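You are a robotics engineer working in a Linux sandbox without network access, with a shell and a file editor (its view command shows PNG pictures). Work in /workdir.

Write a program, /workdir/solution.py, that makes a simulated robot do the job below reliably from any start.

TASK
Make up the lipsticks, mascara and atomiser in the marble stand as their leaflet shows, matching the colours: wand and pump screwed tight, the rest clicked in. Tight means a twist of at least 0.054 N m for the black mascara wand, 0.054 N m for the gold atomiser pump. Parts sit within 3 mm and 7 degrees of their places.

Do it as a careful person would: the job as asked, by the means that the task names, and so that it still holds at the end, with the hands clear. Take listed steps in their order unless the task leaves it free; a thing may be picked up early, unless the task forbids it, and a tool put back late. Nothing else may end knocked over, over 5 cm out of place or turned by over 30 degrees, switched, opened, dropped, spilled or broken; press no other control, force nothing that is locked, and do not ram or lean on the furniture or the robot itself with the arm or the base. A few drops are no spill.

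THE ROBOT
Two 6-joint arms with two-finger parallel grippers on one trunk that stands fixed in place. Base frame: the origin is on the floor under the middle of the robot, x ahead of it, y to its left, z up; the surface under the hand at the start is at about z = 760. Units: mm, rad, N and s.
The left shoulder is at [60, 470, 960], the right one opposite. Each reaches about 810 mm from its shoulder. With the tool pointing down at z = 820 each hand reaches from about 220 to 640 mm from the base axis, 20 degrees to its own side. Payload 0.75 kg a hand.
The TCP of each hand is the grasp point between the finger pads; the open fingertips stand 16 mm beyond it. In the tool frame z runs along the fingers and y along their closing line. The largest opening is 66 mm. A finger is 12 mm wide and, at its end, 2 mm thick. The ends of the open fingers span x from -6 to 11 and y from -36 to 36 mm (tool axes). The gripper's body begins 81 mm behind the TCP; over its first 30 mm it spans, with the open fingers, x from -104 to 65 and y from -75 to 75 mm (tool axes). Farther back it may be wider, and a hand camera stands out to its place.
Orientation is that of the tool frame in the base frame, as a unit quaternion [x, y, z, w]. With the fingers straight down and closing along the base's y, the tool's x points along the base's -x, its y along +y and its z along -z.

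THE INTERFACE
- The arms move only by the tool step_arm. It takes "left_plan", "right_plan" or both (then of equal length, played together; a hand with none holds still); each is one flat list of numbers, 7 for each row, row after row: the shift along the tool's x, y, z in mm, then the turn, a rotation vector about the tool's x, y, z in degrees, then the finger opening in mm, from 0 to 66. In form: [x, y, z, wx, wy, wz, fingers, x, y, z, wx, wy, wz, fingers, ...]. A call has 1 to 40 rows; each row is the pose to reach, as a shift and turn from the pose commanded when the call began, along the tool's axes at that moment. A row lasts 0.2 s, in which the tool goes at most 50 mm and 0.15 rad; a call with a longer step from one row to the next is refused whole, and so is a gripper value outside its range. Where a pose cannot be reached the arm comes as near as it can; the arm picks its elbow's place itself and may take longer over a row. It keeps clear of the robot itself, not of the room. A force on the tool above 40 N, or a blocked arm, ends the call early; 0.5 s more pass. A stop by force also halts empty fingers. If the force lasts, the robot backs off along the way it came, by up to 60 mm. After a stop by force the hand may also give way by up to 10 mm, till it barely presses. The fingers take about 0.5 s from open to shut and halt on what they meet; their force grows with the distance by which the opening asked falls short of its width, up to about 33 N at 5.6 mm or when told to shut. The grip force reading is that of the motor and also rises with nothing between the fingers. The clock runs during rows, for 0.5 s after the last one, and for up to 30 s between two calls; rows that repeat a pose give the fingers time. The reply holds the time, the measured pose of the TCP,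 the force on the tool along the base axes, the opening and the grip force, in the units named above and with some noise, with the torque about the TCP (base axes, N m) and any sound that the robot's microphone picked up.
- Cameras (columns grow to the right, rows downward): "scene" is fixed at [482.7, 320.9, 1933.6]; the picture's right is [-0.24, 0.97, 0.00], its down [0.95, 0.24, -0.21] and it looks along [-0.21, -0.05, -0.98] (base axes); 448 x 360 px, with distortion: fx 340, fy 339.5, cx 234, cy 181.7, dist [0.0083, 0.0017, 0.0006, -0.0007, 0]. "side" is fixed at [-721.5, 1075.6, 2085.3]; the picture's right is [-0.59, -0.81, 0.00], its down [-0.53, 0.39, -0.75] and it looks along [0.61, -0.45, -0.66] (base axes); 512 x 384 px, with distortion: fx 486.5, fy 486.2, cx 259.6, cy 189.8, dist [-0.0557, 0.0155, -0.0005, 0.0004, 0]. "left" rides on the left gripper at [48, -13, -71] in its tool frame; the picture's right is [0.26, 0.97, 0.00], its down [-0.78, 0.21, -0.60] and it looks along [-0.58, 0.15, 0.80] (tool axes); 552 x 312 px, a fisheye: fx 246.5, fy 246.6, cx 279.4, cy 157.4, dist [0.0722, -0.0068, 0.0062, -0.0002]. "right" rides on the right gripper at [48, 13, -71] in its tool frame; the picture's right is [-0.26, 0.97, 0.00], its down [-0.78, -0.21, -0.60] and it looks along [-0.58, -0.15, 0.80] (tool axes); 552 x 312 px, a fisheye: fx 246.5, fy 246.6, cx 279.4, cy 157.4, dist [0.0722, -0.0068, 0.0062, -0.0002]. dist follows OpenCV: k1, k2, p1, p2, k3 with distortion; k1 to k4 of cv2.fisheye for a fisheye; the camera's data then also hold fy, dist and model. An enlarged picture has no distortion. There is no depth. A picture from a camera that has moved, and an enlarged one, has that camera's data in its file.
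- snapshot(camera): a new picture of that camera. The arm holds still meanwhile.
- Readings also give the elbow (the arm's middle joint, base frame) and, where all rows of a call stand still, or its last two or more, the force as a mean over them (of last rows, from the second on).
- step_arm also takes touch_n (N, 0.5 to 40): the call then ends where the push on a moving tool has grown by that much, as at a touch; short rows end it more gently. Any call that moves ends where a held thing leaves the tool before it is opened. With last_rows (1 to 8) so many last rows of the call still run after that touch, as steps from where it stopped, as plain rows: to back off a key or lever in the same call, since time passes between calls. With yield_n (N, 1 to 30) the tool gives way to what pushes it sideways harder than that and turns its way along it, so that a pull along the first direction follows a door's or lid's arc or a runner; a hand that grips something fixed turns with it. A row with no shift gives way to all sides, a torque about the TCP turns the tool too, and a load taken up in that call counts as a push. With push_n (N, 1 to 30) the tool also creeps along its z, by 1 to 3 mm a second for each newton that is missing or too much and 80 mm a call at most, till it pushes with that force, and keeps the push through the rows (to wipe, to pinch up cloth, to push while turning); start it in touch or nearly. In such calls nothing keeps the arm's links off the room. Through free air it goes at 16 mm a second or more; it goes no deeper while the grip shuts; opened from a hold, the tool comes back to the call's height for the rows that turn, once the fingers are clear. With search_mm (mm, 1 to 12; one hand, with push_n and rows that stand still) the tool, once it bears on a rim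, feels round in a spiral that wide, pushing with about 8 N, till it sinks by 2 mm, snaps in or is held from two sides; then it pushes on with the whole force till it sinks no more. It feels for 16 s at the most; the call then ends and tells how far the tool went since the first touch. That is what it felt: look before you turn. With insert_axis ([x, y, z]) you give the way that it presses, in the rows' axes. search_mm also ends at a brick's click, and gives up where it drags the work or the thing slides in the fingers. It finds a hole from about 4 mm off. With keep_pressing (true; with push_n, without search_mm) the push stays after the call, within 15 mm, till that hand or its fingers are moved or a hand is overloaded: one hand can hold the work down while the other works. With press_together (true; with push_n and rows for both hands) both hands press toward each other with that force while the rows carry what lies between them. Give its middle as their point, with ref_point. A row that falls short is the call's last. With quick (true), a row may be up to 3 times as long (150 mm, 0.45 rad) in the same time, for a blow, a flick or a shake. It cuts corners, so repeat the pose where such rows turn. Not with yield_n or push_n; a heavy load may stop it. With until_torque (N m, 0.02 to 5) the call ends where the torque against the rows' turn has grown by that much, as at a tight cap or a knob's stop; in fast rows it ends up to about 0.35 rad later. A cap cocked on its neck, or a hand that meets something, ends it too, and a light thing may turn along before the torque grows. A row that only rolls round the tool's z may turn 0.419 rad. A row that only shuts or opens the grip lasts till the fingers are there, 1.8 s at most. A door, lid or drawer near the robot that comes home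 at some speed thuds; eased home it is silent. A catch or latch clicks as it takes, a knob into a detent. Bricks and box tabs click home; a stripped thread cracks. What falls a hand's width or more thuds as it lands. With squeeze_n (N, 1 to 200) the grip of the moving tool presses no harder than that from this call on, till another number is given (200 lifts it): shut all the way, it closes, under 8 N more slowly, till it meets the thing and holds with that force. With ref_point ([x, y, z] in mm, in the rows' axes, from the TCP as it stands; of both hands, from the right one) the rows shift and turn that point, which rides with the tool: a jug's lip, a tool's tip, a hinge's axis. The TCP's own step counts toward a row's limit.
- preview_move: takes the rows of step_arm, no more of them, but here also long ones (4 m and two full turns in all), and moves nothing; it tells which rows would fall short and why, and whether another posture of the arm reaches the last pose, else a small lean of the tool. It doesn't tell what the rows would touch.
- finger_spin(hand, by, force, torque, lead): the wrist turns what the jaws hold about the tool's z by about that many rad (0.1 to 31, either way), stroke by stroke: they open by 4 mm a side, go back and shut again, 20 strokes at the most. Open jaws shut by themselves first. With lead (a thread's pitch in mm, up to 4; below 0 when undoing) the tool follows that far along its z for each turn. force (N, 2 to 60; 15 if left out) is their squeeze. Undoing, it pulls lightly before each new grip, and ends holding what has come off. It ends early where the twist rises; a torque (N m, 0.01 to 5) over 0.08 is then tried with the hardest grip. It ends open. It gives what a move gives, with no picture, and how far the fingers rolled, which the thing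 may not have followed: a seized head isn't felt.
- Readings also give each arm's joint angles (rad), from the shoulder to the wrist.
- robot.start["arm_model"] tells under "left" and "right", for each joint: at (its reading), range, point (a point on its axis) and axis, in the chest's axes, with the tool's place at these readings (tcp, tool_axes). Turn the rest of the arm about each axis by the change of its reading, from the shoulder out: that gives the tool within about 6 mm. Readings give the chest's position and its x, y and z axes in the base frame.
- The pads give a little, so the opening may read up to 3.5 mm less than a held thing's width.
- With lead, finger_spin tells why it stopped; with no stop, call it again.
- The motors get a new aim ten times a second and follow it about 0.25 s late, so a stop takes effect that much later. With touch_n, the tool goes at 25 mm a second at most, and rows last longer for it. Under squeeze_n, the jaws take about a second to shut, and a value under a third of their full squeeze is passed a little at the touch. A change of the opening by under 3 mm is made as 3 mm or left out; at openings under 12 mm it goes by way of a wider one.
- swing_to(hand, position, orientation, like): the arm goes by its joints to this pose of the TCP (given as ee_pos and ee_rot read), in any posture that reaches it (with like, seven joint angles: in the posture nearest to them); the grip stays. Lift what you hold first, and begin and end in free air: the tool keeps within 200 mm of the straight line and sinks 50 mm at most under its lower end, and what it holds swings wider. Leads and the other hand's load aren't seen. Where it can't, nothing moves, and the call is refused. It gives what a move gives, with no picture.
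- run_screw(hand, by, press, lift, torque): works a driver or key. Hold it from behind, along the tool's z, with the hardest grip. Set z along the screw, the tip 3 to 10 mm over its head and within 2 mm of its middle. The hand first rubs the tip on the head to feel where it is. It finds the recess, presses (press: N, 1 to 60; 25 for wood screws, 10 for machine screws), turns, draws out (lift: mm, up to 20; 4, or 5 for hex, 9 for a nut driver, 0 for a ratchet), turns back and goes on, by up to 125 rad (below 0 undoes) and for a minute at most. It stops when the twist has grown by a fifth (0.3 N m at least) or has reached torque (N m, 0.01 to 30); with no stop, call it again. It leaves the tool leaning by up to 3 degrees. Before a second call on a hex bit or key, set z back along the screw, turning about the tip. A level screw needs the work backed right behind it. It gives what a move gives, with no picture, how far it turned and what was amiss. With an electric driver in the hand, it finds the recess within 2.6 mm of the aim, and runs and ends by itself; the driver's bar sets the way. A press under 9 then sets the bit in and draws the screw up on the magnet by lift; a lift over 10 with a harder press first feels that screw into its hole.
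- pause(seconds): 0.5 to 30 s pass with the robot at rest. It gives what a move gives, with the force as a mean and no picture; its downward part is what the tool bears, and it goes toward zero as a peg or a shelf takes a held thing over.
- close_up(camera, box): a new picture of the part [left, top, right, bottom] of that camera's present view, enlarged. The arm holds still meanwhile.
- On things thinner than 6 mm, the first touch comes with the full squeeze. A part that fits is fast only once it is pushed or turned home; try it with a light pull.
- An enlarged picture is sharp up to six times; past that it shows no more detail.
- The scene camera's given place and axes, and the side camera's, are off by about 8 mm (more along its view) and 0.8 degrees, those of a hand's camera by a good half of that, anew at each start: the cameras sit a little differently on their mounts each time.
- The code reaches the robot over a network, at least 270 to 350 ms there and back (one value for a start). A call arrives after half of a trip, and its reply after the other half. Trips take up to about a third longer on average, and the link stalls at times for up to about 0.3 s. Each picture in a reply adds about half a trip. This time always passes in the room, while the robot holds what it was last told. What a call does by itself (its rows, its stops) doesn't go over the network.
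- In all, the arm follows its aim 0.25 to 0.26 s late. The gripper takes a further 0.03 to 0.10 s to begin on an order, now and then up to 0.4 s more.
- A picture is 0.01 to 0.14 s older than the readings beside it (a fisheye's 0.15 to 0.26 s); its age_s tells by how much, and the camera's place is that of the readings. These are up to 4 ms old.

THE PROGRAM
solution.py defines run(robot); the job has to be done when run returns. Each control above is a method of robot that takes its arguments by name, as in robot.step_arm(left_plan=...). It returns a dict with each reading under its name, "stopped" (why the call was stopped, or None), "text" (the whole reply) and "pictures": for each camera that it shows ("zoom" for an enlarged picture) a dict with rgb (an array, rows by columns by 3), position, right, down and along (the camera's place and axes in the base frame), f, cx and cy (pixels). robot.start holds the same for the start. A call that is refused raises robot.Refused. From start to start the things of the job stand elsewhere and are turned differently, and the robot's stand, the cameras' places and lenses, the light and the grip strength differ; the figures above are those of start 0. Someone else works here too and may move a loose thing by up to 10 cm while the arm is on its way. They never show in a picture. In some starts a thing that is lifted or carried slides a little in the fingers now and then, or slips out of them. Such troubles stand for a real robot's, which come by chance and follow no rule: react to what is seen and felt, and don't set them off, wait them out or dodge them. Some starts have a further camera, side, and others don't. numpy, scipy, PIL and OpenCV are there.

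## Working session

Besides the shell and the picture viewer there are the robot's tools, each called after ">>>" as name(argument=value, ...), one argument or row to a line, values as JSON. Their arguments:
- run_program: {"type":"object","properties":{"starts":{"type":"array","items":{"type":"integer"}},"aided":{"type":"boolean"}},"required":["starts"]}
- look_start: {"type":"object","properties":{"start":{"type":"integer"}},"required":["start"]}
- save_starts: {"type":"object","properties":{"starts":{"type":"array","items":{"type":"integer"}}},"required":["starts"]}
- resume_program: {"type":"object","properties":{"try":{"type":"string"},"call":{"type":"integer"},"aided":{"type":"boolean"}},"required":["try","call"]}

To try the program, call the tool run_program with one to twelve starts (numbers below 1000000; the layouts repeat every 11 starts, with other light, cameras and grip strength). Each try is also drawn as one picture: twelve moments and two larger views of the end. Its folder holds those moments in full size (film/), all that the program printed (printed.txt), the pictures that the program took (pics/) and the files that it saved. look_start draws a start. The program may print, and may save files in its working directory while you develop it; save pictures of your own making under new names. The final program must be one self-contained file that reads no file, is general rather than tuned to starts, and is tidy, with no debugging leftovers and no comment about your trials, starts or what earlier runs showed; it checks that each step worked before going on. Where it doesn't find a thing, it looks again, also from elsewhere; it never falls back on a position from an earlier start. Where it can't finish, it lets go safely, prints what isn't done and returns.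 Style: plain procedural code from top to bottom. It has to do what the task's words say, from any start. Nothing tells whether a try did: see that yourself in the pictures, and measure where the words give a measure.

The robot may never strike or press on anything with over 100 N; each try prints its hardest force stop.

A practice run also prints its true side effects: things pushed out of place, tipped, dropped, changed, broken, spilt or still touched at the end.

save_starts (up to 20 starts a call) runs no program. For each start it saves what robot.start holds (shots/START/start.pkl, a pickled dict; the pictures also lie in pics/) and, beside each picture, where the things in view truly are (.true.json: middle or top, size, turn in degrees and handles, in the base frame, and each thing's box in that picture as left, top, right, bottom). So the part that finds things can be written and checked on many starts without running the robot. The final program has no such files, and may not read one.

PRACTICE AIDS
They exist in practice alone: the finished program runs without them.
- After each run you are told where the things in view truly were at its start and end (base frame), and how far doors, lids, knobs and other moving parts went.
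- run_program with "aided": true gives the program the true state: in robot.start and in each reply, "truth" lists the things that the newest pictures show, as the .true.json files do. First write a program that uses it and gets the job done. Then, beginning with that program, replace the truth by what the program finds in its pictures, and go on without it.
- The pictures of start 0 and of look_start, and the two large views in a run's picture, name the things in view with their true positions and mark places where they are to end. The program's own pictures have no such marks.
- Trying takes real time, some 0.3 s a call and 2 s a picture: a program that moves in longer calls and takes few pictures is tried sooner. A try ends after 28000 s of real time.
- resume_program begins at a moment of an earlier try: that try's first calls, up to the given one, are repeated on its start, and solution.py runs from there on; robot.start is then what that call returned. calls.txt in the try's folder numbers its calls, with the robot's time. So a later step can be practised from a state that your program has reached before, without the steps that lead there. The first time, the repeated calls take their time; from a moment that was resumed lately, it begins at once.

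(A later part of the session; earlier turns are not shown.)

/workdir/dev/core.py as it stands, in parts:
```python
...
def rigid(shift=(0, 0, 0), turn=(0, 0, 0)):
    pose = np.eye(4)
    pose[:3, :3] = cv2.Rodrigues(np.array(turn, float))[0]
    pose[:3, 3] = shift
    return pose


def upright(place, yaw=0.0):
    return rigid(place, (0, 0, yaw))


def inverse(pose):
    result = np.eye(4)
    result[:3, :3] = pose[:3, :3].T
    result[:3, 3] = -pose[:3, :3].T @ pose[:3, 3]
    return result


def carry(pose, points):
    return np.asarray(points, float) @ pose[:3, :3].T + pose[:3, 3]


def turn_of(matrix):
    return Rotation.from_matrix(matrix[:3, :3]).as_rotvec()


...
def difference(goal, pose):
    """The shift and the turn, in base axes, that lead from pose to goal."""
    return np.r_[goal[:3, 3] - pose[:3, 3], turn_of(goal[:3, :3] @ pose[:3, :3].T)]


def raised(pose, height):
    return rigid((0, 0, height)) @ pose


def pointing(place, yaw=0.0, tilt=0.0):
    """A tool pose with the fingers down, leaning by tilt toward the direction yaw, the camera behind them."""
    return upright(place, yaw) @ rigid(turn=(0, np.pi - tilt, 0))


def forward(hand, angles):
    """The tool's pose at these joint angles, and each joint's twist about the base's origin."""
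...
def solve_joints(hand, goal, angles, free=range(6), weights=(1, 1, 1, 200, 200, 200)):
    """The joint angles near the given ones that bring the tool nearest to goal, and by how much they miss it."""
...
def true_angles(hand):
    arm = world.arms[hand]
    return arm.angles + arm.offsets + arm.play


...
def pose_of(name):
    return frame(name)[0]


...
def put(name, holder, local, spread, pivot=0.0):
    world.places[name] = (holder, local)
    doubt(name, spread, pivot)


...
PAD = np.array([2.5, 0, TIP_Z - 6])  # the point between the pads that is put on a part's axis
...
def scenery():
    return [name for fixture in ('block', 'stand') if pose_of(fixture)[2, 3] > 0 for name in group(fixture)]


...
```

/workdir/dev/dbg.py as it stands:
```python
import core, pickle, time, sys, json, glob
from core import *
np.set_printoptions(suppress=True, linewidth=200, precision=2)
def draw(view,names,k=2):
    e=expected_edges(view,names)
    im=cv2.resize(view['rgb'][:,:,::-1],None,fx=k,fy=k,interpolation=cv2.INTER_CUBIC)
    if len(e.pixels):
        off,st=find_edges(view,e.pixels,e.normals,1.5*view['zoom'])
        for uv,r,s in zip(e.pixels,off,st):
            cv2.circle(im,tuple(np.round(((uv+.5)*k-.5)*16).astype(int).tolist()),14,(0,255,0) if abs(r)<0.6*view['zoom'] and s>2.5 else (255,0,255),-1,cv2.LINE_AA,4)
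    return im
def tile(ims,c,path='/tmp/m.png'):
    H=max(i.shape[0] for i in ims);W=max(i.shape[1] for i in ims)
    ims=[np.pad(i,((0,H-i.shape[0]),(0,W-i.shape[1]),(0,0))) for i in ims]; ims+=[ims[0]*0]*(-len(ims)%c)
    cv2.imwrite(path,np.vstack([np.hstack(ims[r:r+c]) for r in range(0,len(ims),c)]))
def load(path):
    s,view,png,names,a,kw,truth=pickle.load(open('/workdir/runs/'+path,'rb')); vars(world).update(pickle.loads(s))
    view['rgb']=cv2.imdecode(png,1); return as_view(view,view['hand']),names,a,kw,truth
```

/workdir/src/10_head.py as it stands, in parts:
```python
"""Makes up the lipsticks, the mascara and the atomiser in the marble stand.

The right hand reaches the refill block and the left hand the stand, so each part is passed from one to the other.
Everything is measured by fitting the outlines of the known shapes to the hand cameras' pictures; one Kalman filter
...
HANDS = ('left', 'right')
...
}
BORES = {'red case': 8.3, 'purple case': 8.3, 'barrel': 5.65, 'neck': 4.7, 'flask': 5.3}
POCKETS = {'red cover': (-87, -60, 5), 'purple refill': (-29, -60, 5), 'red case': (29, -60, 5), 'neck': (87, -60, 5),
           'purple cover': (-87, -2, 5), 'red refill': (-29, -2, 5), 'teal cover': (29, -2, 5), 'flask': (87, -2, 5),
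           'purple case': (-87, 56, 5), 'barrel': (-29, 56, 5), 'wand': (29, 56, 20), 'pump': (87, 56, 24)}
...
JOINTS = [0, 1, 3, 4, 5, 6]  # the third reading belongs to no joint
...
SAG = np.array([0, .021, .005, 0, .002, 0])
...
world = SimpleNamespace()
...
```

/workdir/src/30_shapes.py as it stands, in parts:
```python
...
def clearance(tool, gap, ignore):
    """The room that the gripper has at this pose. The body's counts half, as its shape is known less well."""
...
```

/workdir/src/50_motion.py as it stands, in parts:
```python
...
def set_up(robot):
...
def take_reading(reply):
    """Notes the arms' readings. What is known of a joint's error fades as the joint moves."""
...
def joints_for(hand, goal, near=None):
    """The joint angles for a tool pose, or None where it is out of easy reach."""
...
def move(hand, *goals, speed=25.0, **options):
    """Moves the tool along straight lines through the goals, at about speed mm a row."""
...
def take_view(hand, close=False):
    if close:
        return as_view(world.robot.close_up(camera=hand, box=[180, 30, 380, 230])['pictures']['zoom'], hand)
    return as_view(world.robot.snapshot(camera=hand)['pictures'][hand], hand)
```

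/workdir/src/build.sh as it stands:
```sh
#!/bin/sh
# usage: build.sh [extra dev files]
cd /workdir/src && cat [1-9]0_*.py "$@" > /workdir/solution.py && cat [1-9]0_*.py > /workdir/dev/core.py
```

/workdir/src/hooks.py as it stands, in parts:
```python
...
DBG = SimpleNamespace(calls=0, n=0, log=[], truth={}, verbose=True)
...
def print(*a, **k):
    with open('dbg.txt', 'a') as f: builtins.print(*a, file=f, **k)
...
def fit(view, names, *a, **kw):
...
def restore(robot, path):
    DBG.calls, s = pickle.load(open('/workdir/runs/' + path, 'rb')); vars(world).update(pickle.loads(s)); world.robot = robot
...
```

```bash
cd /workdir/src && ./build.sh && cd ../dev && cat > t4.py <<'E'
from dbg import *
def layout(s,done=9):
    S=pickle.load(open(f'../shots/{s}/start.pkl','rb')); set_up(SimpleNamespace(start=S))
    d=json.load(open(f'../shots/{s}/pics/000_scene.true.json')); T={t['name']:t for t in [v for v in d.values() if isinstance(v,list)][0]}
    for n,k in (('stand','marble stand'),('block','refill block')): put(n,'table',upright((*T[k]['centre'][:2],0),np.radians(T[k]['yaw'])),np.ones(6))
    seats={'red case': ('stand', -90, 12), 'purple case': ('stand', -30, 12), 'barrel': ('stand', 30, 12),'flask': ('stand', 90, 12), 'red refill': ('red case', 0, 16), 'purple refill': ('purple case', 0, 16),'red cover': ('red refill', 0, 22), 'purple cover': ('purple refill', 0, 22), 'neck': ('barrel', 0, 52),'wand':('barrel',0,12)}
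    for n in list(seats)[:done]: put(n,seats[n][0],upright((seats[n][1],0,seats[n][2])),np.ones(6))
def ik(hand,tool):
    best=None; p=carry(tool,(0,0,-200))-world.arms[hand].points[1]
    w=np.arctan2(p[1],p[0])*(1 if hand=='right' else -1); out=[]
    for q in ([w,.3,1.3,0,1.4,0],[w,.3,1.3,1.4,.8,-1.4],[w,.3,1.3,-1.4,.8,1.4],[w,.3,1.3,0,-.6,0],[w,.3,1.3,0,.6,3],[w,.3,1.3,0,-.6,3]):
        a=joints_for(hand,tool,np.array(q,float))
        if a is not None and not any(np.abs(a-b).max()<.01 for b in out): out.append(a)
    return sorted(out,key=lambda a:abs(a[3]))
if __name__=='__main__':
  for name,h,done in (('wand',56,9),('pump',51,10)):
    for s in range(11):
        layout(s,done); print(name,s,pose_of(name)[:2,3],end=': ')
        for roll in (0,np.pi):
          for tilt in (50,65,80):
            o=[]
            for yaw in range(-30,100,10):
                tool=upright(pose_of(name)[:3,3])@pointing((0,0,h),np.radians(yaw),np.radians(tilt))@rigid(turn=(0,0,roll))@rigid(-PAD)
                a=ik('right',tool)
                if a: o.append((round(clearance(tool,33,[name]),1),yaw,round(a[0][4],1)))
            print(f'r{roll:.0f}t{tilt}',tuple(map(float,max(o))) if o else None,end=' ')
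        print()
E
python3 t4.py
```

```text
wand 0 [ 492.39 -100.19]: r0t50 (-0.5, 50.0, -0.2) r0t65 (-0.4, 50.0, -0.6) r0t80 (0.2, 20.0, -1.0) r3t50 (1.3, 50.0, -0.2) r3t65 (0.7, 20.0, -0.7) r3t80 (-16.2, 90.0, -1.2) 
wand 1 [ 468.49 -120.92]: r0t50 (0.3, 90.0, 0.8) r0t65 (-0.2, 90.0, 1.0) r0t80 (0.2, 10.0, -1.1) r3t50 (1.3, 30.0, -0.3) r3t65 (0.7, 10.0, -0.8) r3t80 (-16.2, 90.0, -1.2) 
wand 2 [ 481.44 -120.15]: r0t50 (0.5, 80.0, 0.7) r0t65 (-0.1, 80.0, -0.9) r0t80 (0.2, -10.0, -1.2) r3t50 (1.3, 80.0, 0.7) r3t65 (1.1, 80.0, -0.9) r3t80 (-16.2, 90.0, -1.2) 
wand 3 [ 478.32 -132.69]: r0t50 (0.4, 80.0, 0.7) r0t65 (-0.2, 80.0, -0.9) r0t80 (0.2, -30.0, 1.5) r3t50 (1.3, 80.0, 0.7) r3t65 (0.4, -10.0, 1.0) r3t80 (-16.2, 90.0, -1.3) 
wand 4 [ 432.84 -125.84]: r0t50 (0.4, 90.0, 0.8) r0t65 (-0.2, 90.0, -1.0) r0t80 (0.2, -20.0, 1.4) r3t50 (1.3, 90.0, 0.8) r3t65 (0.4, 0.0, -0.9) r3t80 (-16.2, 90.0, -1.2) 
wand 5 [ 474.81 -120.72]: r0t50 (0.1, 90.0, 0.9) r0t65 (-0.4, 40.0, -0.6) r0t80 (0.2, 10.0, -1.1) r3t50 (1.3, 30.0, -0.2) r3t65 (0.7, 10.0, -0.8) r3t80 (-16.2, 90.0, -1.2) 
wand 6 [ 455.32 -135.69]: r0t50 (0.4, 80.0, 0.7) r0t65 (-0.2, 80.0, -0.9) r0t80 (0.2, -30.0, 1.5) r3t50 (1.3, 80.0, 0.7) r3t65 (0.4, -10.0, 1.0) r3t80 (-16.2, 90.0, -1.3) 
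wand 7 [ 441.31 -107.01]: r0t50 (0.4, 90.0, 0.8) r0t65 (-0.2, 90.0, -1.0) r0t80 (0.2, 0.0, -1.2) r3t50 (1.3, 90.0, 0.8) r3t65 (0.1, 90.0, -1.0) r3t80 (-16.2, 90.0, -1.2) 
wand 8 [ 462.44 -111.03]: r0t50 (0.5, 90.0, 0.8) r0t65 (-0.2, 90.0, 1.0) r0t80 (0.2, 0.0, -1.2) r3t50 (1.3, 90.0, 0.8) r3t65 (0.8, 90.0, 1.0) r3t80 (-16.2, 90.0, -1.2) 
wand 9 [ 485.81 -104.72]: r0t50 (0.1, 90.0, 0.9) r0t65 (-0.4, 40.0, -0.6) r0t80 (0.2, 10.0, -1.1) r3t50 (1.3, 30.0, -0.2) r3t65 (0.7, 10.0, -0.8) r3t80 (-16.2, 90.0, -1.2) 
wand 10 [ 465.98 -125.03]: r0t50 (0.5, 90.0, 0.8) r0t65 (-0.2, 90.0, 1.0) r0t80 (0.2, 0.0, -1.2) r3t50 (1.3, 90.0, 0.8) r3t65 (1.1, 90.0, 1.0) r3t80 (-16.2, 90.0, -1.2) 
pump 0 [ 511.27 -155.03]: r0t50 (-0.5, 90.0, 0.9) r0t65 (-0.5, 90.0, 1.1) r0t80 (-0.5, 90.0, -1.3) r3t50 (0.3, 90.0, 0.9) r3t65 (0.6, 90.0, 1.1) r3t80 (-16.7, 90.0, -1.3) 
pump 1 [ 476.56 -178.36]: r0t50 (0.1, 90.0, 0.9) r0t65 (-0.0, 90.0, 1.1) r0t80 (-0.3, 90.0, -1.3) r3t50 (0.3, 90.0, 0.9) r3t65 (0.6, 90.0, 1.1) r3t80 (-16.7, 90.0, -1.3) 
pump 2 [ 470.37 -177.09]: r0t50 (0.5, 80.0, 0.8) r0t65 (0.4, 80.0, -1.0) r0t80 (0.4, 80.0, -1.2) r3t50 (0.5, 80.0, 0.8) r3t65 (0.6, 90.0, 1.1) r3t80 (-16.7, 90.0, -1.3) 
pump 3 [ 464.29 -188.96]: r0t50 (0.4, 80.0, 0.8) r0t65 (0.2, 80.0, -1.0) r0t80 (0.1, 80.0, -1.2) r3t50 (0.3, 90.0, 0.9) r3t65 (0.6, 90.0, 1.1) r3t80 (-16.7, 90.0, -1.3) 
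pump 4 [ 428.79 -183.69]: r0t50 (0.4, 90.0, 0.9) r0t65 (0.2, 90.0, 1.1) r0t80 (0.1, 90.0, -1.3) r3t50 (0.3, 90.0, 0.9) r3t65 (0.6, 90.0, 1.1) r3t80 (-16.7, 90.0, -1.3) 
pump 5 [ 486.86 -177.46]: r0t50 (-0.2, 90.0, 0.9) r0t65 (-0.4, 90.0, 1.1) r0t80 (-0.5, 90.0, -1.3) r3t50 (0.3, 90.0, 0.9) r3t65 (0.6, 90.0, 1.1) r3t80 (-16.7, 90.0, -1.3) 
pump 6 [ 441.29 -191.96]: r0t50 (0.4, 80.0, 0.7) r0t65 (0.2, 80.0, -1.0) r0t80 (0.1, 80.0, -1.3) r3t50 (0.3, 90.0, 0.9) r3t65 (0.6, 90.0, 1.1) r3t80 (-16.7, 90.0, -1.3) 
pump 7 [ 446.37 -164.79]: r0t50 (0.3, 90.0, 0.9) r0t65 (0.1, 90.0, 1.1) r0t80 (0.0, 90.0, -1.3) r3t50 (0.3, 90.0, 0.9) r3t65 (0.6, 90.0, 1.1) r3t80 (-16.7, 90.0, -1.3) 
pump 8 [ 465.48 -168.95]: r0t50 (0.4, 90.0, 0.9) r0t65 (0.3, 90.0, 1.1) r0t80 (0.2, 90.0, -1.3) r3t50 (0.4, 90.0, 0.9) r3t65 (0.6, 90.0, 1.1) r3t80 (-16.7, 90.0, -1.3) 
pump 9 [ 497.86 -161.46]: r0t50 (-0.2, 90.0, 0.9) r0t65 (-0.4, 90.0, 1.1) r0t80 (-0.5, 90.0, -1.3) r3t50 (0.3, 90.0, 0.9) r3t65 (0.6, 90.0, 1.1) r3t80 (-16.7, 90.0, -1.3) 
pump 10 [ 468.   -182.99]: r0t50 (0.4, 90.0, 0.9) r0t65 (0.4, 90.0, 1.1) r0t80 (0.3, 90.0, -1.3) r3t50 (0.4, 90.0, 0.9) r3t65 (0.6, 90.0, 1.1) r3t80 (-16.7, 90.0, -1.3) 
```

```bash
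cd /workdir/dev && cat > t5.py <<'E'
from dbg import *
def pose_r(r,h):
    T=np.eye(4); T[:3,:3]=Rotation.from_quat(r[h+'_ee_rot']).as_matrix(); T[:3,3]=r[h+'_ee_pos']; return T
def jac(h,q):
    T,tw=forward(h,q); tw[:3]+=np.cross(tw[3:].T,T[:3,3]).T; tw[:3]/=1000; return tw
if __name__=='__main__':
  for st in (0,1,2):
    S=pickle.load(open(f'../shots/{st}/start.pkl','rb')); set_up(SimpleNamespace(start=S))
    log=pickle.load(open(f'../runs/015_start{st}/log.pkl','rb'))
    for h in HANDS:
        cmd=pose_r(S,h); seg=0; rows=[]
        for n,k,kw,r in log:
            if k!='step_arm' or h+'_plan' not in kw: continue
            row=np.array(kw[h+'_plan']).reshape(-1,7)[-1]
            cmd=cmd@rigid(row[:3],np.radians(row[3:6]))
            if r['stopped'] or 'push_n' in kw: cmd=pose_r(r,h); seg+=1; continue
            q=np.array(r[h+'_joint angles'])[JOINTS]; q,_=solve_joints(h,pose_r(r,h),q); qc,_=solve_joints(h,cmd,q)
            W=np.r_[r.get(h+'_mean force',r[h+'_ft_force']),r[h+'_ft_torque']]
            rows.append(np.r_[seg,n,qc-q,-jac(h,q).T@W,q])
        R=np.array(rows); pickle.dump(R,open(f'/tmp/R{st}{h}.pkl','wb'))
        if st==2 and h=='right': print(np.c_[R[:50,:2],R[:50,2:8]*1000,R[:50,8:14]])
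        m=R[:,0]==0
        if m.sum()>20:
          for j in range(6):
            A=np.c_[R[m,8+j],np.ones(m.sum())]; c,*_=np.linalg.lstsq(A,R[m,2+j],rcond=None); print(st,h,j,m.sum(),'K',round(1/c[0],1),'off',round(c[1],4),'res',round(np.std(A@c-R[m,2+j]),4),'std',round(R[m,2+j].std(),4))
E
python3 t5.py
```

```text
0 right 0 109 K 143.1 off 0.0004 res 0.0038 std 0.0044
0 right 1 109 K 164.7 off -0.0184 res 0.0116 std 0.0156
0 right 2 109 K 247.7 off 0.0055 res 0.0064 std 0.0087
0 right 3 109 K -169.0 off -0.0054 res 0.0049 std 0.005
0 right 4 109 K 819.2 off -0.0031 res 0.0055 std 0.0056
0 right 5 109 K 13.4 off 0.0109 res 0.0073 std 0.0082
1 right 0 112 K 128.0 off -0.0103 res 0.008 std 0.0085
1 right 1 112 K 204.7 off -0.0322 res 0.0183 std 0.0223
1 right 2 112 K 237.2 off 0.0156 res 0.0091 std 0.0119
1 right 3 112 K 102.7 off 0.0028 res 0.0041 std 0.0044
1 right 4 112 K 339.8 off -0.0045 res 0.0075 std 0.0078
1 right 5 112 K 37.3 off 0.0075 res 0.0082 std 0.0083
[[  0.     2.    -4.4   10.33 -14.03  -4.73   1.04  -2.06   0.1   -0.84  -2.89   0.04  -2.04  -0.08]
 [  0.    11.    -2.69  11.46 -13.84  -4.19   5.35  -0.41  -0.16  -0.53  -1.84  -0.08  -1.3   -0.08]
 [  0.    13.    -1.87   9.77 -10.73   0.2    4.94  -0.14   0.02  -0.36  -1.5   -0.04  -1.11   0.02]
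 [  0.    15.    -1.79   4.82  -5.34  -0.59  -3.95   0.03  -0.05  -0.9   -2.59  -0.01  -1.67  -0.03]
 [  0.    17.    -2.16   3.5   -2.5   -0.59  -5.47  -0.33   0.01  -0.69  -2.24   0.03  -1.47  -0.03]
 [  0.    22.     3.8    0.01   3.6    3.05  -9.23  -7.06  -0.02  -1.45  -3.14  -0.08  -2.2   -0.1 ]
 [  0.    24.    -5.6  -15.21   4.21  -3.45   3.37   8.65  -0.22  -0.36   2.05   0.     1.91   0.08]
 [  0.    25.     7.17   7.63  13.37  -5.94  -6.54   8.2   -0.03   1.24   1.12   0.16   0.26   0.05]
 [  0.    27.     6.37   6.9   15.82  -7.31 -12.53   8.42   0.7    1.23   1.04   0.38   0.13   0.02]
 [  0.    29.     5.31   7.04   8.9    0.01  -3.93   4.48   0.37   1.18   0.86   0.24   0.07   0.05]
 [  0.    31.     4.09   5.8    9.58   2.78  -3.27   1.34   0.15   1.92   1.5    0.27   0.3    0.08]
 [  0.    32.     3.77 -18.16  -6.62   5.05   0.58 -10.83  -0.03  -2.68  -1.73  -0.32  -0.15  -0.07]
 [  0.    33.     2.63 -18.34  -5.59   1.24  -2.32  -9.08   0.65  -2.18  -1.64  -0.08  -0.31  -0.06]
 [  0.    35.     7.03   2.45  15.19   3.8   -9.03   0.55   0.69   1.49   1.42   0.2    0.48  -0.02]
 [  0.    37.     8.39   5.1   11.15   1.23  -8.53   0.87   0.81   2.97   1.03   0.19  -0.23   0.02]
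 [  0.    38.     7.54   4.8   10.27   4.36  -4.     0.74   0.38   1.65   0.98   0.07   0.13  -0.02]
 [  0.    39.     5.55 -22.54  -0.41   4.29  -7.58  -3.68   0.25  -2.46  -1.82  -0.    -0.47  -0.08]
 [  0.    41.    -3.83 -10.08   3.01  -3.65   7.87   5.53   0.19  -0.16   2.52   0.15   1.85   0.08]
 [  0.    65.    -7.16  -4.51  14.57  -6.41  -5.16  -3.46  -0.15   1.52   1.38  -0.31   0.64  -0.11]
 [  0.    67.    -8.43  -8.41  21.05  -5.18  -8.8   -1.19  -0.24   1.35   1.42  -0.26   0.73  -0.05]
 [  0.    69.    -7.84  -2.04  12.13  -9.59  -0.46   3.16  -0.15   1.52   1.42  -0.22   0.64  -0.05]
 [  0.    70.    -7.17 -13.81  16.9   -7.03 -16.2    4.36  -1.02  -1.23  -3.27   0.02  -2.57   0.01]
 [  0.    72.    -7.41 -12.02  13.09  -7.98  -1.65   3.62  -0.28   0.46   0.26  -0.18  -0.02  -0.06]
 [  0.    73.    -7.67 -37.15  12.19  -7.91  -9.33   5.35  -1.04  -2.29  -1.39  -0.1   -0.32   0.06]
 [  0.    74.    -7.19 -47.86  20.13  -7.08 -19.53   6.75  -0.57  -2.31  -1.43   0.05  -0.35   0.07]
 [  0.    76.     4.9   -0.27  17.71   7.3  -11.67   0.11   0.35   1.39   1.43   0.13   0.5    0.05]
 [  0.    78.     5.31   0.63  12.12  -4.95  -3.72   2.41   0.06   1.29   1.1    0.04   0.32   0.01]
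 [  0.    79.     5.55  -1.09   8.98  -3.88  -4.5    3.59   0.03   0.72   0.01  -0.05  -0.21  -0.06]
 [  0.    80.     3.79 -24.96  -4.97   4.27  -3.64   1.09   0.79  -2.1   -1.69   0.16  -0.52   0.02]
 [  0.    82.    -3.57 -18.29   3.49  -6.74  10.25  14.46  -0.2    0.37   2.53   0.08   1.65   0.14]
 [  0.   107.    -7.97 -12.99  24.41 -11.46  -8.56   9.09  -0.15   1.68   1.26   0.1    0.41   0.04]
 [  0.   109.    -9.85 -38.17  14.63  -9.64  -0.97  11.43  -1.21   0.81   3.39  -0.06   2.95   0.06]
 [  0.   111.    -6.94  -8.87  18.45 -15.86  -2.74  22.24  -0.54   1.74   1.23   0.05   0.34   0.07]
 [  0.   112.    -7.57  -8.29   7.21 -11.72   2.2   12.17  -0.35   0.73  -0.06  -0.08  -0.35   0.04]
 [  0.   113.    -7.11 -11.26   0.22 -11.89   0.93   1.3    0.48  -0.71  -2.28  -0.15  -1.89  -0.07]
 [  0.   114.    -7.32 -34.83   8.62  -8.05  -7.15   4.32   0.3   -1.88  -1.82  -0.13  -0.85  -0.05]
 [  0.   115.    -7.08 -36.95  16.13 -12.29   1.21  15.84  -0.69   0.68   3.04   0.2    2.62   0.11]
 [  0.   117.    -6.63 -30.37   2.63 -11.85  12.43  13.87  -0.95   1.42   3.52   0.12   2.66   0.12]
 [  0.   118.    -6.52 -38.67   3.77 -10.61  -1.44   4.24  -0.2   -2.29  -1.56  -0.3   -0.38  -0.07]
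 [  0.   119.    -5.92 -40.95   1.52 -11.92  -0.8    7.27  -0.42  -2.62  -1.65  -0.38  -0.29  -0.07]
 [  0.   121.     4.41   0.13   3.47  -4.53   3.66  11.35   0.02   1.84   1.36   0.15   0.32   0.14]
 [  0.   123.     5.84  -0.74   6.84  -8.     4.11   7.98  -0.23   2.88   2.01  -0.05   0.52  -0.04]
 [  0.   124.     5.81  -4.     6.77  -8.26   0.28   8.12   0.32   1.39   0.9    0.06   0.19  -0.05]
 [  0.   125.     4.07 -26.75 -16.55  -8.09  11.54   7.92   0.09  -2.33  -1.4   -0.08  -0.18  -0.09]
 [  0.   127.    -8.42 -24.61   9.68  -4.99   2.12  13.52  -0.34   0.27   2.42  -0.05   1.61   0.05]
 [  0.   152.   -11.72  -9.96   9.19  -8.64   5.97   8.09  -0.22   1.33   1.29   0.13   0.36   0.07]
 [  0.   154.   -12.55 -11.72  13.97 -14.02  -2.17  21.17  -0.64   1.27   1.25  -0.02   0.36   0.07]
 [  0.   156.    -9.66  -9.75  13.51 -19.91  -1.29  24.96  -0.45   1.3    1.2    0.06   0.32   0.05]
 [  0.   158.    -9.94  -9.54  11.43 -16.66   0.94  19.99  -0.37   2.5    1.76  -0.     0.25  -0.12]
 [  0.   159.    -9.88 -34.81  -6.47  -9.8    8.73   5.6   -0.25  -1.85  -1.06  -0.24   0.01  -0.05]]
2 right 0 111 K 132.9 off -0.0049 res 0.0052 std 0.006
2 right 1 111 K 162.2 off -0.0222 res 0.0136 std 0.0169
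2 right 2 111 K 302.3 off 0.008 res 0.0079 std 0.0095
2 right 3 111 K 1336.8 off -0.0089 res 0.006 std 0.006
2 right 4 111 K 434.1 off -0.0032 res 0.006 std 0.0064
2 right 5 111 K 14.6 off 0.012 res 0.0087 std 0.0097
```

```bash
cd /workdir/src && cat > x2.py <<'E'
def jac(h,q):
    T,tw=forward(h,q); tw[:3]+=np.cross(tw[3:].T,T[:3,3]).T; tw[:3]/=1000; return tw
def experiment(robot):
    DBG.verbose = True
    restore(robot,'015_start2/state_24.pkl')
    h='left'; arm=world.arms[h]
    arm.opening=0
    K=np.array([43,265,227,10.4,37,10.4])
    for place in ((330,110),(330,330)):
        move(h,pointing((*place,860),-0.3),pointing((*place,790),-0.3))
        move(h,pointing((*place,774),-0.3),speed=3)
        q0=arm.angles.copy(); c=q0-SAG+arm.lead; c0=c.copy(); J=jac(h,true_angles(h)); T0=pose_of(h)
        print('J',J[:3].round(3), pose_of(h)[:3,3])
        def go(dq,tag):
            nonlocal c
            step=inverse(forward(h,c)[0])@forward(h,c0+dq)[0]; row=np.r_[step[:3,3],np.degrees(turn_of(step))]
            plan=[v for k in (.25,.5,.75,1,1,1,1,1) for v in (*(row*k).tolist(),0.0)]
            r=take_reading(robot.step_arm(left_plan=plan)); c=c0+dq
            W=np.r_[r.get('left_mean force',r['left_ft_force']),r['left_ft_torque']]
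            print(tag,'cmd',(dq*1000).round(0),'q',((arm.angles-q0)*1000).round(0),'W',W,'tau',-J.T@W,'d',difference(pose_of(h),T0)*[1,1,1,57,57,57],r['stopped'])
            return r
        for F in (0,3,6,10,15,20,25,30,20,10,5):
            r=go(J.T@[0,0,-F,0,0,0]/K,F)
            if r['stopped']: break
            if F in (3,25): fit(take_view(h),scenery())
        move(h,pointing((*place,860),-0.3))
E
./build.sh hooks.py x2.py
```

```text
(no output)
```

>>> resume_program(
  try="015_start2",
  call=24,
  aided=true,
)

```text
start 2: the program ran to its end; ended at 102 s after 32 calls; force stops 0; side effects: none; picture: runs/016_start2/film.png
truly, at the start (base frame, mm): marble stand middle [462.0, 220.0, 777.0], turned -71.0 degrees; red lipstick case middle [368.0, -98.0, 784.0], turned -101.0 degrees; purple lipstick case middle [504.0, -7.0, 784.0], turned -101.0 degrees; black mascara barrel middle [493.0, -64.0, 795.0], turned -101.0 degrees; teal atomiser flask middle [413.0, -166.0, 796.0], turned -101.0 degrees; red lipstick refill middle [436.0, -53.0, 795.0], turned -101.0 degrees; purple lipstick refill middle [379.0, -41.0, 795.0], turned -101.0 degrees; red lipstick cover middle [390.0, 16.0, 786.0], turned -101.0 degrees; purple lipstick cover middle [447.0, 4.0, 786.0], turned -101.0 degrees; white mascara neck middle [357.0, -155.0, 775.0], turned -101.0 degrees; black mascara wand middle [482.0, -121.0, 825.0], turned -101.0 degrees; gold atomiser pump middle [470.0, -178.0, 820.0], turned -101.0 degrees; teal atomiser cover middle [425.0, -110.0, 776.0], turned -101.0 degrees; refill block middle [432.0, -81.0, 794.0], turned -101.0 degrees; eye pencil middle [719.0, 82.0, 835.0], turned -89.0 degrees
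truly, at the end (base frame, mm): marble stand middle [462.0, 220.0, 777.0], turned -71.0 degrees; red lipstick case middle [368.0, -98.0, 784.0], turned -101.0 degrees; purple lipstick case middle [504.0, -7.0, 784.0], turned -101.0 degrees; black mascara barrel middle [493.0, -64.0, 795.0], turned -101.0 degrees; teal atomiser flask middle [413.0, -166.0, 796.0], turned -101.0 degrees; red lipstick refill middle [436.0, -53.0, 795.0], turned -101.0 degrees; purple lipstick refill middle [379.0, -41.0, 795.0], turned -101.0 degrees; red lipstick cover middle [390.0, 16.0, 786.0], turned -101.0 degrees; purple lipstick cover middle [447.0, 4.0, 786.0], turned -101.0 degrees; white mascara neck middle [357.0, -155.0, 775.0], turned -101.0 degrees; black mascara wand middle [482.0, -121.0, 825.0], turned -101.0 degrees; gold atomiser pump middle [470.0, -178.0, 820.0], turned -101.0 degrees; teal atomiser cover middle [425.0, -110.0, 776.0], turned -101.0 degrees; refill block middle [432.0, -81.0, 794.0], turned -101.0 degrees; make-up set leaflet middle [465.0, 659.0, 893.0], turned -100.0 degrees; eye pencil middle [719.0, 82.0, 835.0], turned -89.0 degrees
```

```bash
cd /workdir; cat runs/016_start2/dbg.txt
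```

```text
    #25 left rows 9 dq [ 245  195  269   -6 -465  -57] err [ -1   6 -12  -4  10  10] [ 1.7 -0.7  0. ] F [0.8, -0.9, 2.6] f 
    #26 left rows 6 dq [  1  27  16   4 -48 -10] err [-1 -3  3  3 -3 -4] [-0.1 -0.2  0.8] F [1.9, -0.2, 5.5] f 
J [[-0.36 -0.11 -0.24 -0.12 -0.12  0.  ]
 [-0.27  0.15  0.32 -0.09  0.16  0.  ]
 [ 0.   -0.45 -0.23  0.   -0.   -0.  ]] [329.95 109.81 774.81]
0 cmd [0. 0. 0. 0. 0. 0.] q [0. 0. 0. 0. 0. 0.] W [ 0.77 -0.19  6.09  0.13  0.11  0.04] tau [ 0.27  2.68  1.46  0.04 -0.04 -0.04] d [0. 0. 0. 0. 0. 0.] None
3 cmd [ 0.  5.  3. -0.  0.  0.] q [ 0. -2.  4.  0. -3.  0.] W [-0.13  1.11  9.99 -0.04 -0.02  0.08] tau [ 0.33  4.36  1.94  0.02 -0.14 -0.08] d [-0.37  0.49 -0.01 -0.05 -0.03  0.  ] None
  fit 1 #29 left z1.0 stand(14) all 0.66 own 0.99 moved [-0.55 -0.84  0.17] [ 0.02  0.17 -0.14]
6 cmd [ 0. 10.  6. -0.  0.  0.] q [ 0. -2.  2.  0. -3. -2.] W [ 0.3   0.93 13.66  0.13  0.17  0.06] tau [ 0.42  5.84  2.69  0.03 -0.31 -0.06] d [ 1.68 -0.85  0.52 -0.3  -0.13 -0.  ] None
10 cmd [ 0. 17. 10. -0.  0.  0.] q [ 0. -2.  2. -2. -3. -5.] W [-0.87  1.99 15.3  -0.08  0.07 -0.07] tau [ 0.15  6.51  2.67  0.04 -0.39  0.07] d [ 1.92 -0.67  0.52 -0.25 -0.2  -0.25] None
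15 cmd [ 0. 25. 15. -1.  0.  0.] q [ 0. -3.  4. -4. -5. -4.] W [ 0.19  0.96 19.63  0.    0.11 -0.02] tau [ 0.31  8.64  4.15  0.05 -0.18  0.02] d [ 2.02 -0.3   0.52 -0.23 -0.3  -0.27] None
20 cmd [ 0. 34. 20. -1.  0.  0.] q [ 0. -3.  4. -2. -5. -5.] W [ 0.15  1.6  24.34  0.02  0.06 -0.04] tau [ 0.45 10.68  5.03  0.15 -0.27  0.04] d [ 1.78 -0.48  0.52 -0.29 -0.23 -0.25] None
25 cmd [ 0. 42. 25. -1.  0.  0.] q [ 0. -3.  4. -2. -5. -5.] W [ 1.54 -0.92 30.41  0.13  0.22 -0.06] tau [ 0.25 13.75  7.35  0.05  0.12  0.06] d [ 1.78 -0.48  0.52 -0.29 -0.23 -0.25] None
  fit 2 #35 left z1.0 stand(14) all 0.66 own 0.99 moved [0.18 0.46 0.35] [ 0.04 -0.   -0.05]
30 cmd [ 0. 51. 30. -1.  1.  0.] q [ 0. -3.  4.  0. -5. -7.] W [-0.39  1.28 32.94 -0.01  0.07 -0.05] tau [ 0.16 14.55  6.98  0.04 -0.26  0.05] d [ 1.27 -0.85  0.27 -0.35 -0.13 -0.25] None
20 cmd [ 0. 34. 20. -1.  0.  0.] q [ 0. -3.  4.  0. -3. -5.] W [-0.78  1.4  23.6  -0.1   0.14 -0.08] tau [ 0.02 10.32  4.75 -0.05 -0.31  0.08] d [ 1.02 -0.52  0.27 -0.25 -0.06 -0.13] None
10 cmd [ 0. 17. 10. -0.  0.  0.] q [ 0. -2.  2. -2. -3. -4.] W [-0.86  1.82 15.61 -0.07  0.09 -0.11] tau [ 0.07  6.66  2.78  0.04 -0.38  0.11] d [ 1.63 -0.82  0.28 -0.25 -0.16 -0.16] None
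5 cmd [ 0.  8.  5. -0.  0.  0.] q [ 0. -2.  2. -2. -3. -4.] W [-0.01  1.16 12.4   0.06  0.12 -0.04] tau [ 0.27  5.29  2.34  0.08 -0.3   0.04] d [ 1.63 -0.82  0.28 -0.25 -0.16 -0.16] None
    #40 left rows 4 dq [   3 -159  -54   -4  221    9] err [-3 13  1 -1  1  4] [ 0.1  2.2 -5.8] F [0.2, 0.1, -4.3] f 
    #41 left rows 13 dq [-447 -219  671    1 -465 -453] err [ 4 -5  0 -1 -1 -6] [ 0.2 -1.3  1.4] F [0.3, -0.3, 2.3] f 
    #42 left rows 6 dq [ -4  55   4   1 -54   6] err [ 0 -2 -3 -1  9 -2] [0.1 0.2 1.1] F [-1.5, -0.1, 6.0] f 
J [[-0.14 -0.16 -0.4  -0.05 -0.18  0.  ]
 [-0.27  0.09  0.21 -0.1   0.09  0.  ]
 [ 0.   -0.3  -0.16 -0.    0.   -0.  ]] [330.07 330.2  775.05]
0 cmd [0. 0. 0. 0. 0. 0.] q [0. 0. 0. 0. 0. 0.] W [-1.17 -0.24  7.08  0.04 -0.02 -0.11] tau [-0.34  1.98  0.7   0.04 -0.19  0.11] d [0. 0. 0. 0. 0. 0.] None
3 cmd [ 0.  3.  2.  0. -0.  0.] q [ 0. -2.  2.  0. -5.  0.] W [-0.35 -1.05 14.01  0.08  0.24 -0.1 ] tau [-0.43  4.04  2.05 -0.05 -0.23  0.1 ] d [ 0.41 -0.21  0.29 -0.13 -0.25 -0.  ] None
  fit 3 #45 left z1.0 stand(14) all 0.66 own 0.70 moved [0.21 0.71 0.32] [ 0.03 -0.05  0.06]
6 cmd [ 0.  7.  4.  0. -0.  0.] q [ 0. -2.  4.  1. -5.  0.] W [-0.5  -0.02 15.88  0.09  0.22 -0.08] tau [-0.16  4.51  2.08  0.03 -0.34  0.08] d [-0.87  0.38 -0.17 -0.07 -0.1  -0.06] None
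10 cmd [ 0. 11.  7.  0. -0.  0.] q [ 0. -4.  4.  1. -7.  0.] W [-1.63  0.09 18.45  0.04  0.14 -0.1 ] tau [-0.3   5.19  2.11 -0.   -0.46  0.1 ] d [-0.18  0.03  0.44 -0.17 -0.3  -0.06] None
15 cmd [ 0. 17. 10.  0. -0.  0.] q [ 0. -4.  4.  0. -7.  5.] W [-0.29 -0.36 23.07  0.06  0.3  -0.09] tau [-0.23  6.7   3.32 -0.02 -0.33  0.09] d [-0.13  0.12  0.44 -0.14 -0.31  0.18] None
20 cmd [ 0. 23. 14.  0. -0.  0.] q [ 0. -4.  6. -4. -9. 12.] W [ 0.58 -1.04 27.99  0.05  0.33 -0.11] tau [-0.31  8.37  4.57 -0.03 -0.14  0.11] d [-0.38  0.73  0.12 -0.04 -0.37  0.39] None
25 cmd [ 0. 29. 17.  0. -1.  0.] q [-1. -4.  6.  1. -9.  7.] W [ 1.05 -0.89 31.96  0.13  0.27  0.03] tau [-0.06  9.66  5.37 -0.06 -0.06 -0.03] d [-0.48  0.53  0.12 -0.17 -0.3   0.4 ] None
  fit 4 #51 left z1.0 stand(14) all 0.73 own 0.79 moved [-0.24  0.13 -0.38] [-0.06  0.05  0.06]
30 cmd [ 0. 34. 21.  0. -1.  0.] q [ -3.  -4.   6.   5. -11.   1.] W [ 0.   -0.61 36.05  0.12  0.32  0.03] tau [-0.13 10.67  5.5  -0.1  -0.32 -0.03] d [ 0.16  0.42  0.23 -0.36 -0.42  0.3 ] None
20 cmd [ 0. 23. 14.  0. -0.  0.] q [-1. -4.  6.  0. -9.  7.] W [-1.44  0.19 24.96 -0.05  0.09 -0.09] tau [-0.24  7.28  3.28 -0.02 -0.35  0.09] d [-0.23  0.53  0.22 -0.17 -0.39  0.29] None
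10 cmd [ 0. 11.  7.  0. -0.  0.] q [ 0. -4.  4.  0. -7.  8.] W [-1.9   0.26 16.99 -0.08  0.01  0.03] tau [-0.17  4.86  1.9  -0.13 -0.35 -0.03] d [ 0.08  0.03  0.54 -0.17 -0.39  0.29] None
5 cmd [ 0.  6.  3.  0. -0.  0.] q [ 0. -2.  4.  0. -7.  8.] W [-0.77 -0.69 15.77  0.09  0.2   0.  ] tau [-0.29  4.51  2.11 -0.11 -0.31  0.  ] d [-0.25  0.2  -0.07 -0.12 -0.29  0.29] None
    #56 left rows 5 dq [   0 -238  -62    2  302   -4] err [-1 -1  0 -2  0 -3] [0.5 0.5 0.3] F [1.9, -0.4, -2.9] f 
```

```bash
cd /workdir/src && cat > x2.py <<'E'
def pose_r(r,h):
    T=np.eye(4); T[:3,:3]=Rotation.from_quat(r[h+'_ee_rot']).as_matrix(); T[:3,3]=r[h+'_ee_pos']; return T
def experiment(robot):
    DBG.verbose = True
    restore(robot,'015_start2/state_24.pkl')
    h='left'; arm=world.arms[h]
    arm.opening=0
    def play(dqs):
        c=arm.angles-SAG+arm.lead; o=inverse(forward(h,c)[0]); plan=[]
        for dq in dqs:
            s=o@forward(h,c+dq)[0]; plan+=[*s[:3,3].tolist(),*np.degrees(turn_of(s)).tolist(),0.0]
        return take_reading(robot.step_arm(left_plan=plan))
    for place in ((470,135),):
        move(h,pointing((*place,900),-0.3),pointing((*place,860),-0.3))
        T=pose_of(h); q=true_angles(h)
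        up=solve_joints(h,raised(T,12),q)[0]-q; print('up',up*1000)
        back=np.array([.016,-.04,-.025,.012,.03,.02]); z=np.zeros(6)
        A=np.array([.012,.024,.014,.006,.006,.01])
        modes={'up12':[up,up,up*.66,up*.33,z],'back':[back,back,back*.66,back*.33,z],'backslow':[back,back]+[back*k for k in np.linspace(.8,0,6)**1.5]+[z,z],
          'backfast':[back,back,z],'dither':[A*k for k in (1,-1,.8,-.7,.6,-.5,.4,-.3,.2,-.1,0)],'still':[z,z,z]}
        for name,rows in modes.items():
            P=[];Q=[]
            for i in range(7):
                r=play(rows); P.append(r['left_ee_pos']); Q.append(arm.angles-q+arm.offsets+arm.play)
            print(name); print(np.c_[np.array(P)-P[0],np.array(Q)*1000].round(1))
E
./build.sh hooks.py x2.py
```

```text
(no output)
```

>>> resume_program(
  try="015_start2",
  call=24,
)

```text
start 2: the program ran to its end; ended at 120 s after 43 calls; force stops 0; side effects: none; picture: runs/017_start2/film.png
truly, at the start (base frame, mm): marble stand middle [462.0, 220.0, 777.0], turned -71.0 degrees; red lipstick case middle [368.0, -98.0, 784.0], turned -101.0 degrees; purple lipstick case middle [504.0, -7.0, 784.0], turned -101.0 degrees; black mascara barrel middle [493.0, -64.0, 795.0], turned -101.0 degrees; teal atomiser flask middle [413.0, -166.0, 796.0], turned -101.0 degrees; red lipstick refill middle [436.0, -53.0, 795.0], turned -101.0 degrees; purple lipstick refill middle [379.0, -41.0, 795.0], turned -101.0 degrees; red lipstick cover middle [390.0, 16.0, 786.0], turned -101.0 degrees; purple lipstick cover middle [447.0, 4.0, 786.0], turned -101.0 degrees; white mascara neck middle [357.0, -155.0, 775.0], turned -101.0 degrees; black mascara wand middle [482.0, -121.0, 825.0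], turned -101.0 degrees; gold atomiser pump middle [470.0, -178.0, 820.0], turned -101.0 degrees; teal atomiser cover middle [425.0, -110.0, 776.0], turned -101.0 degrees; refill block middle [432.0, -81.0, 794.0], turned -101.0 degrees; eye pencil middle [719.0, 82.0, 835.0], turned -89.0 degrees
truly, at the end (base frame, mm): marble stand middle [462.0, 220.0, 777.0], turned -71.0 degrees; red lipstick case middle [368.0, -98.0, 784.0], turned -101.0 degrees; purple lipstick case middle [504.0, -7.0, 784.0], turned -101.0 degrees; black mascara barrel middle [493.0, -64.0, 795.0], turned -101.0 degrees; teal atomiser flask middle [413.0, -166.0, 796.0], turned -101.0 degrees; red lipstick refill middle [436.0, -53.0, 795.0], turned -101.0 degrees; purple lipstick refill middle [379.0, -41.0, 795.0], turned -101.0 degrees; red lipstick cover middle [390.0, 16.0, 786.0], turned -101.0 degrees; purple lipstick cover middle [447.0, 4.0, 786.0], turned -101.0 degrees; white mascara neck middle [357.0, -155.0, 775.0], turned -101.0 degrees; black mascara wand middle [482.0, -121.0, 825.0], turned -101.0 degrees; gold atomiser pump middle [470.0, -178.0, 820.0], turned -101.0 degrees; teal atomiser cover middle [425.0, -110.0, 776.0], turned -101.0 degrees; refill block middle [432.0, -81.0, 794.0], turned -101.0 degrees; eye pencil middle [719.0, 82.0, 835.0], turned -89.0 degrees; slim lipstick cap middle [736.0, 157.0, 828.0], turned 170.0 degrees
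```

```bash
cd /workdir; cat runs/017_start2/dbg.txt
```

```text
    #25 left rows 7 dq [   2  327 -243   -6  -85 -299] err [-1  5 -6  1  2  4] [ 0.9 -0.1 -1. ] F [0.9, -0.8, 2.6] f 
up [ -0.   -13.36 -17.03  -0.02  30.39   0.06]
up12
[[ 0.   0.   0.  -0.   1.  -0.  -2.   3.   0. ]
 [ 0.9 -0.8  1.1 -0.   3.  -4.  -2.   1.   0. ]
 [ 0.7 -0.7  0.6 -0.   3.  -4.  -2.   1.  -2. ]
 [ 0.8 -1.   0.7 -0.   5.  -7.  -2.   5.  -2. ]
 [ 0.7 -0.8  0.  -0.   5.  -6.  -2.   3.  -2. ]
 [ 0.6 -0.8 -0.2 -0.   5.  -4.  -2.   1.  -2. ]
 [ 0.1 -0.5 -1.3  2.   5.  -2.  -2.   1.  -2. ]]
back
[[ 0.   0.   0.   7.   1.  -4.   0.   3.   2. ]
 [-1.2 -0.7 -0.3 13.   1.  -4.  -7.   3.   5. ]
 [-0.7  0.  -0.8 11.   1.  -2.  -5.   1.   2. ]
 [-1.2 -0.9 -0.4 13.   3.  -6.  -4.   3.   3. ]
 [-1.3 -0.7 -0.3 13.  -0.   0.  -7.   0.   5. ]
 [-0.2 -0.5 -1.2 11.  -0.   1.  -4.  -7.  -0. ]
 [-0.4  0.2 -1.2  9.   1.   0.  -4.  -4.   2. ]]
backslow
[[ 0.   0.   0.   7.  -2.   7.   0.  -7.  -0. ]
 [ 0.8 -0.1  0.8  9.   1.  -2.  -7.   0.  -0. ]
 [ 0.2 -1.2  0.9 13.  -0.   0.  -5.  -4.   2. ]
 [ 0.  -1.1  0.8 11.  -0.   1.  -5.  -4.  -0. ]
 [-0.1 -1.5  0.4 11.   1.   0.  -2.  -2.   3. ]
 [ 0.8 -0.2 -0.4 11.   5.  -4.  -9.   0.   2. ]
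 [-0.1 -0.1 -0.1 11.   3.  -2.  -5.   1.   2. ]]
backfast
[[ 0.   0.   0.  13.  -4.  -2.  -4.   3.   2. ]
 [ 0.2  0.1 -0.4 11.  -0.  -4.  -2.   3.  -0. ]
 [-0.2  1.  -0.9  9.  -6.   7.  -2.  -6.   2. ]
 [-0.8  0.4 -1.5 13.  -4.   3.  -5.   0.   3. ]
 [-0.3  0.6 -1.5 11.  -2.   1.  -4.   1.  -0. ]
 [ 0.1  0.5 -2.1  9.  -2.   3.  -2.  -6.   2. ]
 [-1.1  0.3 -2.1 14.  -0.   1.  -7.   1.   7. ]]
dither
[[ 0.   0.   0.   9.  10.   1.  -7.   6.  -0. ]
 [ 0.   1.1 -2.5  6.  14.   3.  -5.   6.  -5. ]
 [ 0.8  0.6 -4.3  6.  17.   3.  -7.  -2.  -4. ]
 [ 0.2  1.3 -4.4  6.  17.   5.  -7.   1.  -4. ]
 [ 0.4  1.4 -4.4  6.  15.   7.  -9.  -2.  -0. ]
 [ 0.2  1.3 -4.1  6.  15.   7.  -7.   0.  -0. ]
 [-0.1  0.9 -4.1  6.  15.   7.  -5.  -2.   2. ]]
still
[[ 0.   0.   0.   6.  14.   7.  -4.  -6.   2. ]
 [ 0.1 -0.1  0.   6.  14.   7.  -4.  -6.   2. ]
 [ 0.1  0.   0.1  6.  14.   7.  -4.  -6.   2. ]
 [ 0.1  0.   0.1  6.  14.   7.  -4.  -6.   2. ]
 [ 0.2  0.   0.2  6.  14.   7.  -4.  -6.   2. ]
 [ 0.2  0.   0.2  6.  14.   7.  -4.  -6.   2. ]
 [ 0.2  0.   0.2  6.  14.   7.  -4.  -6.   2. ]]
```

```bash
cd /workdir/dev && cat > t6.py <<'E'
from t5 import *
for st in (0,2):
    S=pickle.load(open(f'../shots/{st}/start.pkl','rb')); set_up(SimpleNamespace(start=S))
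    log=pickle.load(open(f'../runs/015_start{st}/log.pkl','rb'))
    for h in HANDS:
        D=[];Q=[]
        for n,k,kw,r in log:
            if k!='step_arm': continue
            q=np.array(r[h+'_joint angles'])[JOINTS]; D.append(difference(pose_r(r,h),forward(h,q)[0])*[1,1,1,1000,1000,1000]); Q.append((solve_joints(h,pose_r(r,h),q)[0]-q)*1000)
        print(st,h,np.mean(D,0),np.std(D,0),np.std(Q,0))
print([ (r['left_ee_pos'],r['left_ee_rot'],r['left_joint angles']) for n,k,kw,r in log[50:64] if k=='step_arm'])
print(log[57][3]['text'])
E
python3 t6.py
```

```text
0 left [-0.02  0.17 -0.18  0.22  0.04  0.2 ] [0.28 0.3  0.36 1.03 1.08 1.2 ] [0.69 0.92 1.34 0.89 1.34 1.21]
0 right [-0.1   0.1  -0.09  0.12 -0.09  0.22] [0.29 0.28 0.34 1.11 1.12 1.25] [0.71 0.84 1.21 1.14 1.32 1.38]
2 left [-0.02  0.31  0.15  0.1  -0.15  0.2 ] [0.29 0.31 0.33 1.1  1.18 1.17] [0.8  0.9  1.28 1.09 1.31 1.25]
2 right [-0.01  0.26  0.12  0.11 -0.14  0.36] [0.29 0.31 0.33 1.18 1.17 1.14] [0.69 0.81 1.19 1.13 1.35 1.29]
[([321.6, 25.8, 863.0], [0.248, 0.969, 0.008, -0.019], [1.033, 0.693, 0.0, 1.185, 0.016, 1.304, 0.525]), ([433.5, 304.8, 860.2], [-0.175, 0.984, -0.012, -0.023], [0.394, 0.354, 0.0, 1.782, 0.052, 1.031, 0.721]), ([434.5, 305.9, 841.3], [-0.175, 0.984, -0.01, -0.02], [0.394, 0.389, 0.0, 1.799, 0.047, 0.977, 0.717]), ([433.2, 307.5, 814.1], [-0.179, 0.984, -0.012, -0.015], [0.394, 0.435, 0.0, 1.838, 0.045, 0.883, 0.723]), ([433.1, 307.3, 814.1], [-0.179, 0.984, -0.012, -0.015], [0.393, 0.435, 0.0, 1.838, 0.047, 0.883, 0.723]), ([434.7, 307.1, 814.0], [-0.179, 0.984, -0.013, -0.011], [0.393, 0.435, 0.0, 1.838, 0.045, 0.876, 0.723]), ([432.1, 307.9, 863.5], [-0.177, 0.984, -0.011, -0.015], [0.393, 0.335, 0.0, 1.799, 0.042, 1.019, 0.728]), ([432.4, 307.4, 903.5], [-0.178, 0.984, -0.013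, -0.015], [0.393, 0.272, 0.0, 1.747, 0.042, 1.134, 0.733])]
2.44 times; it has an f, cx and cy of its own
```

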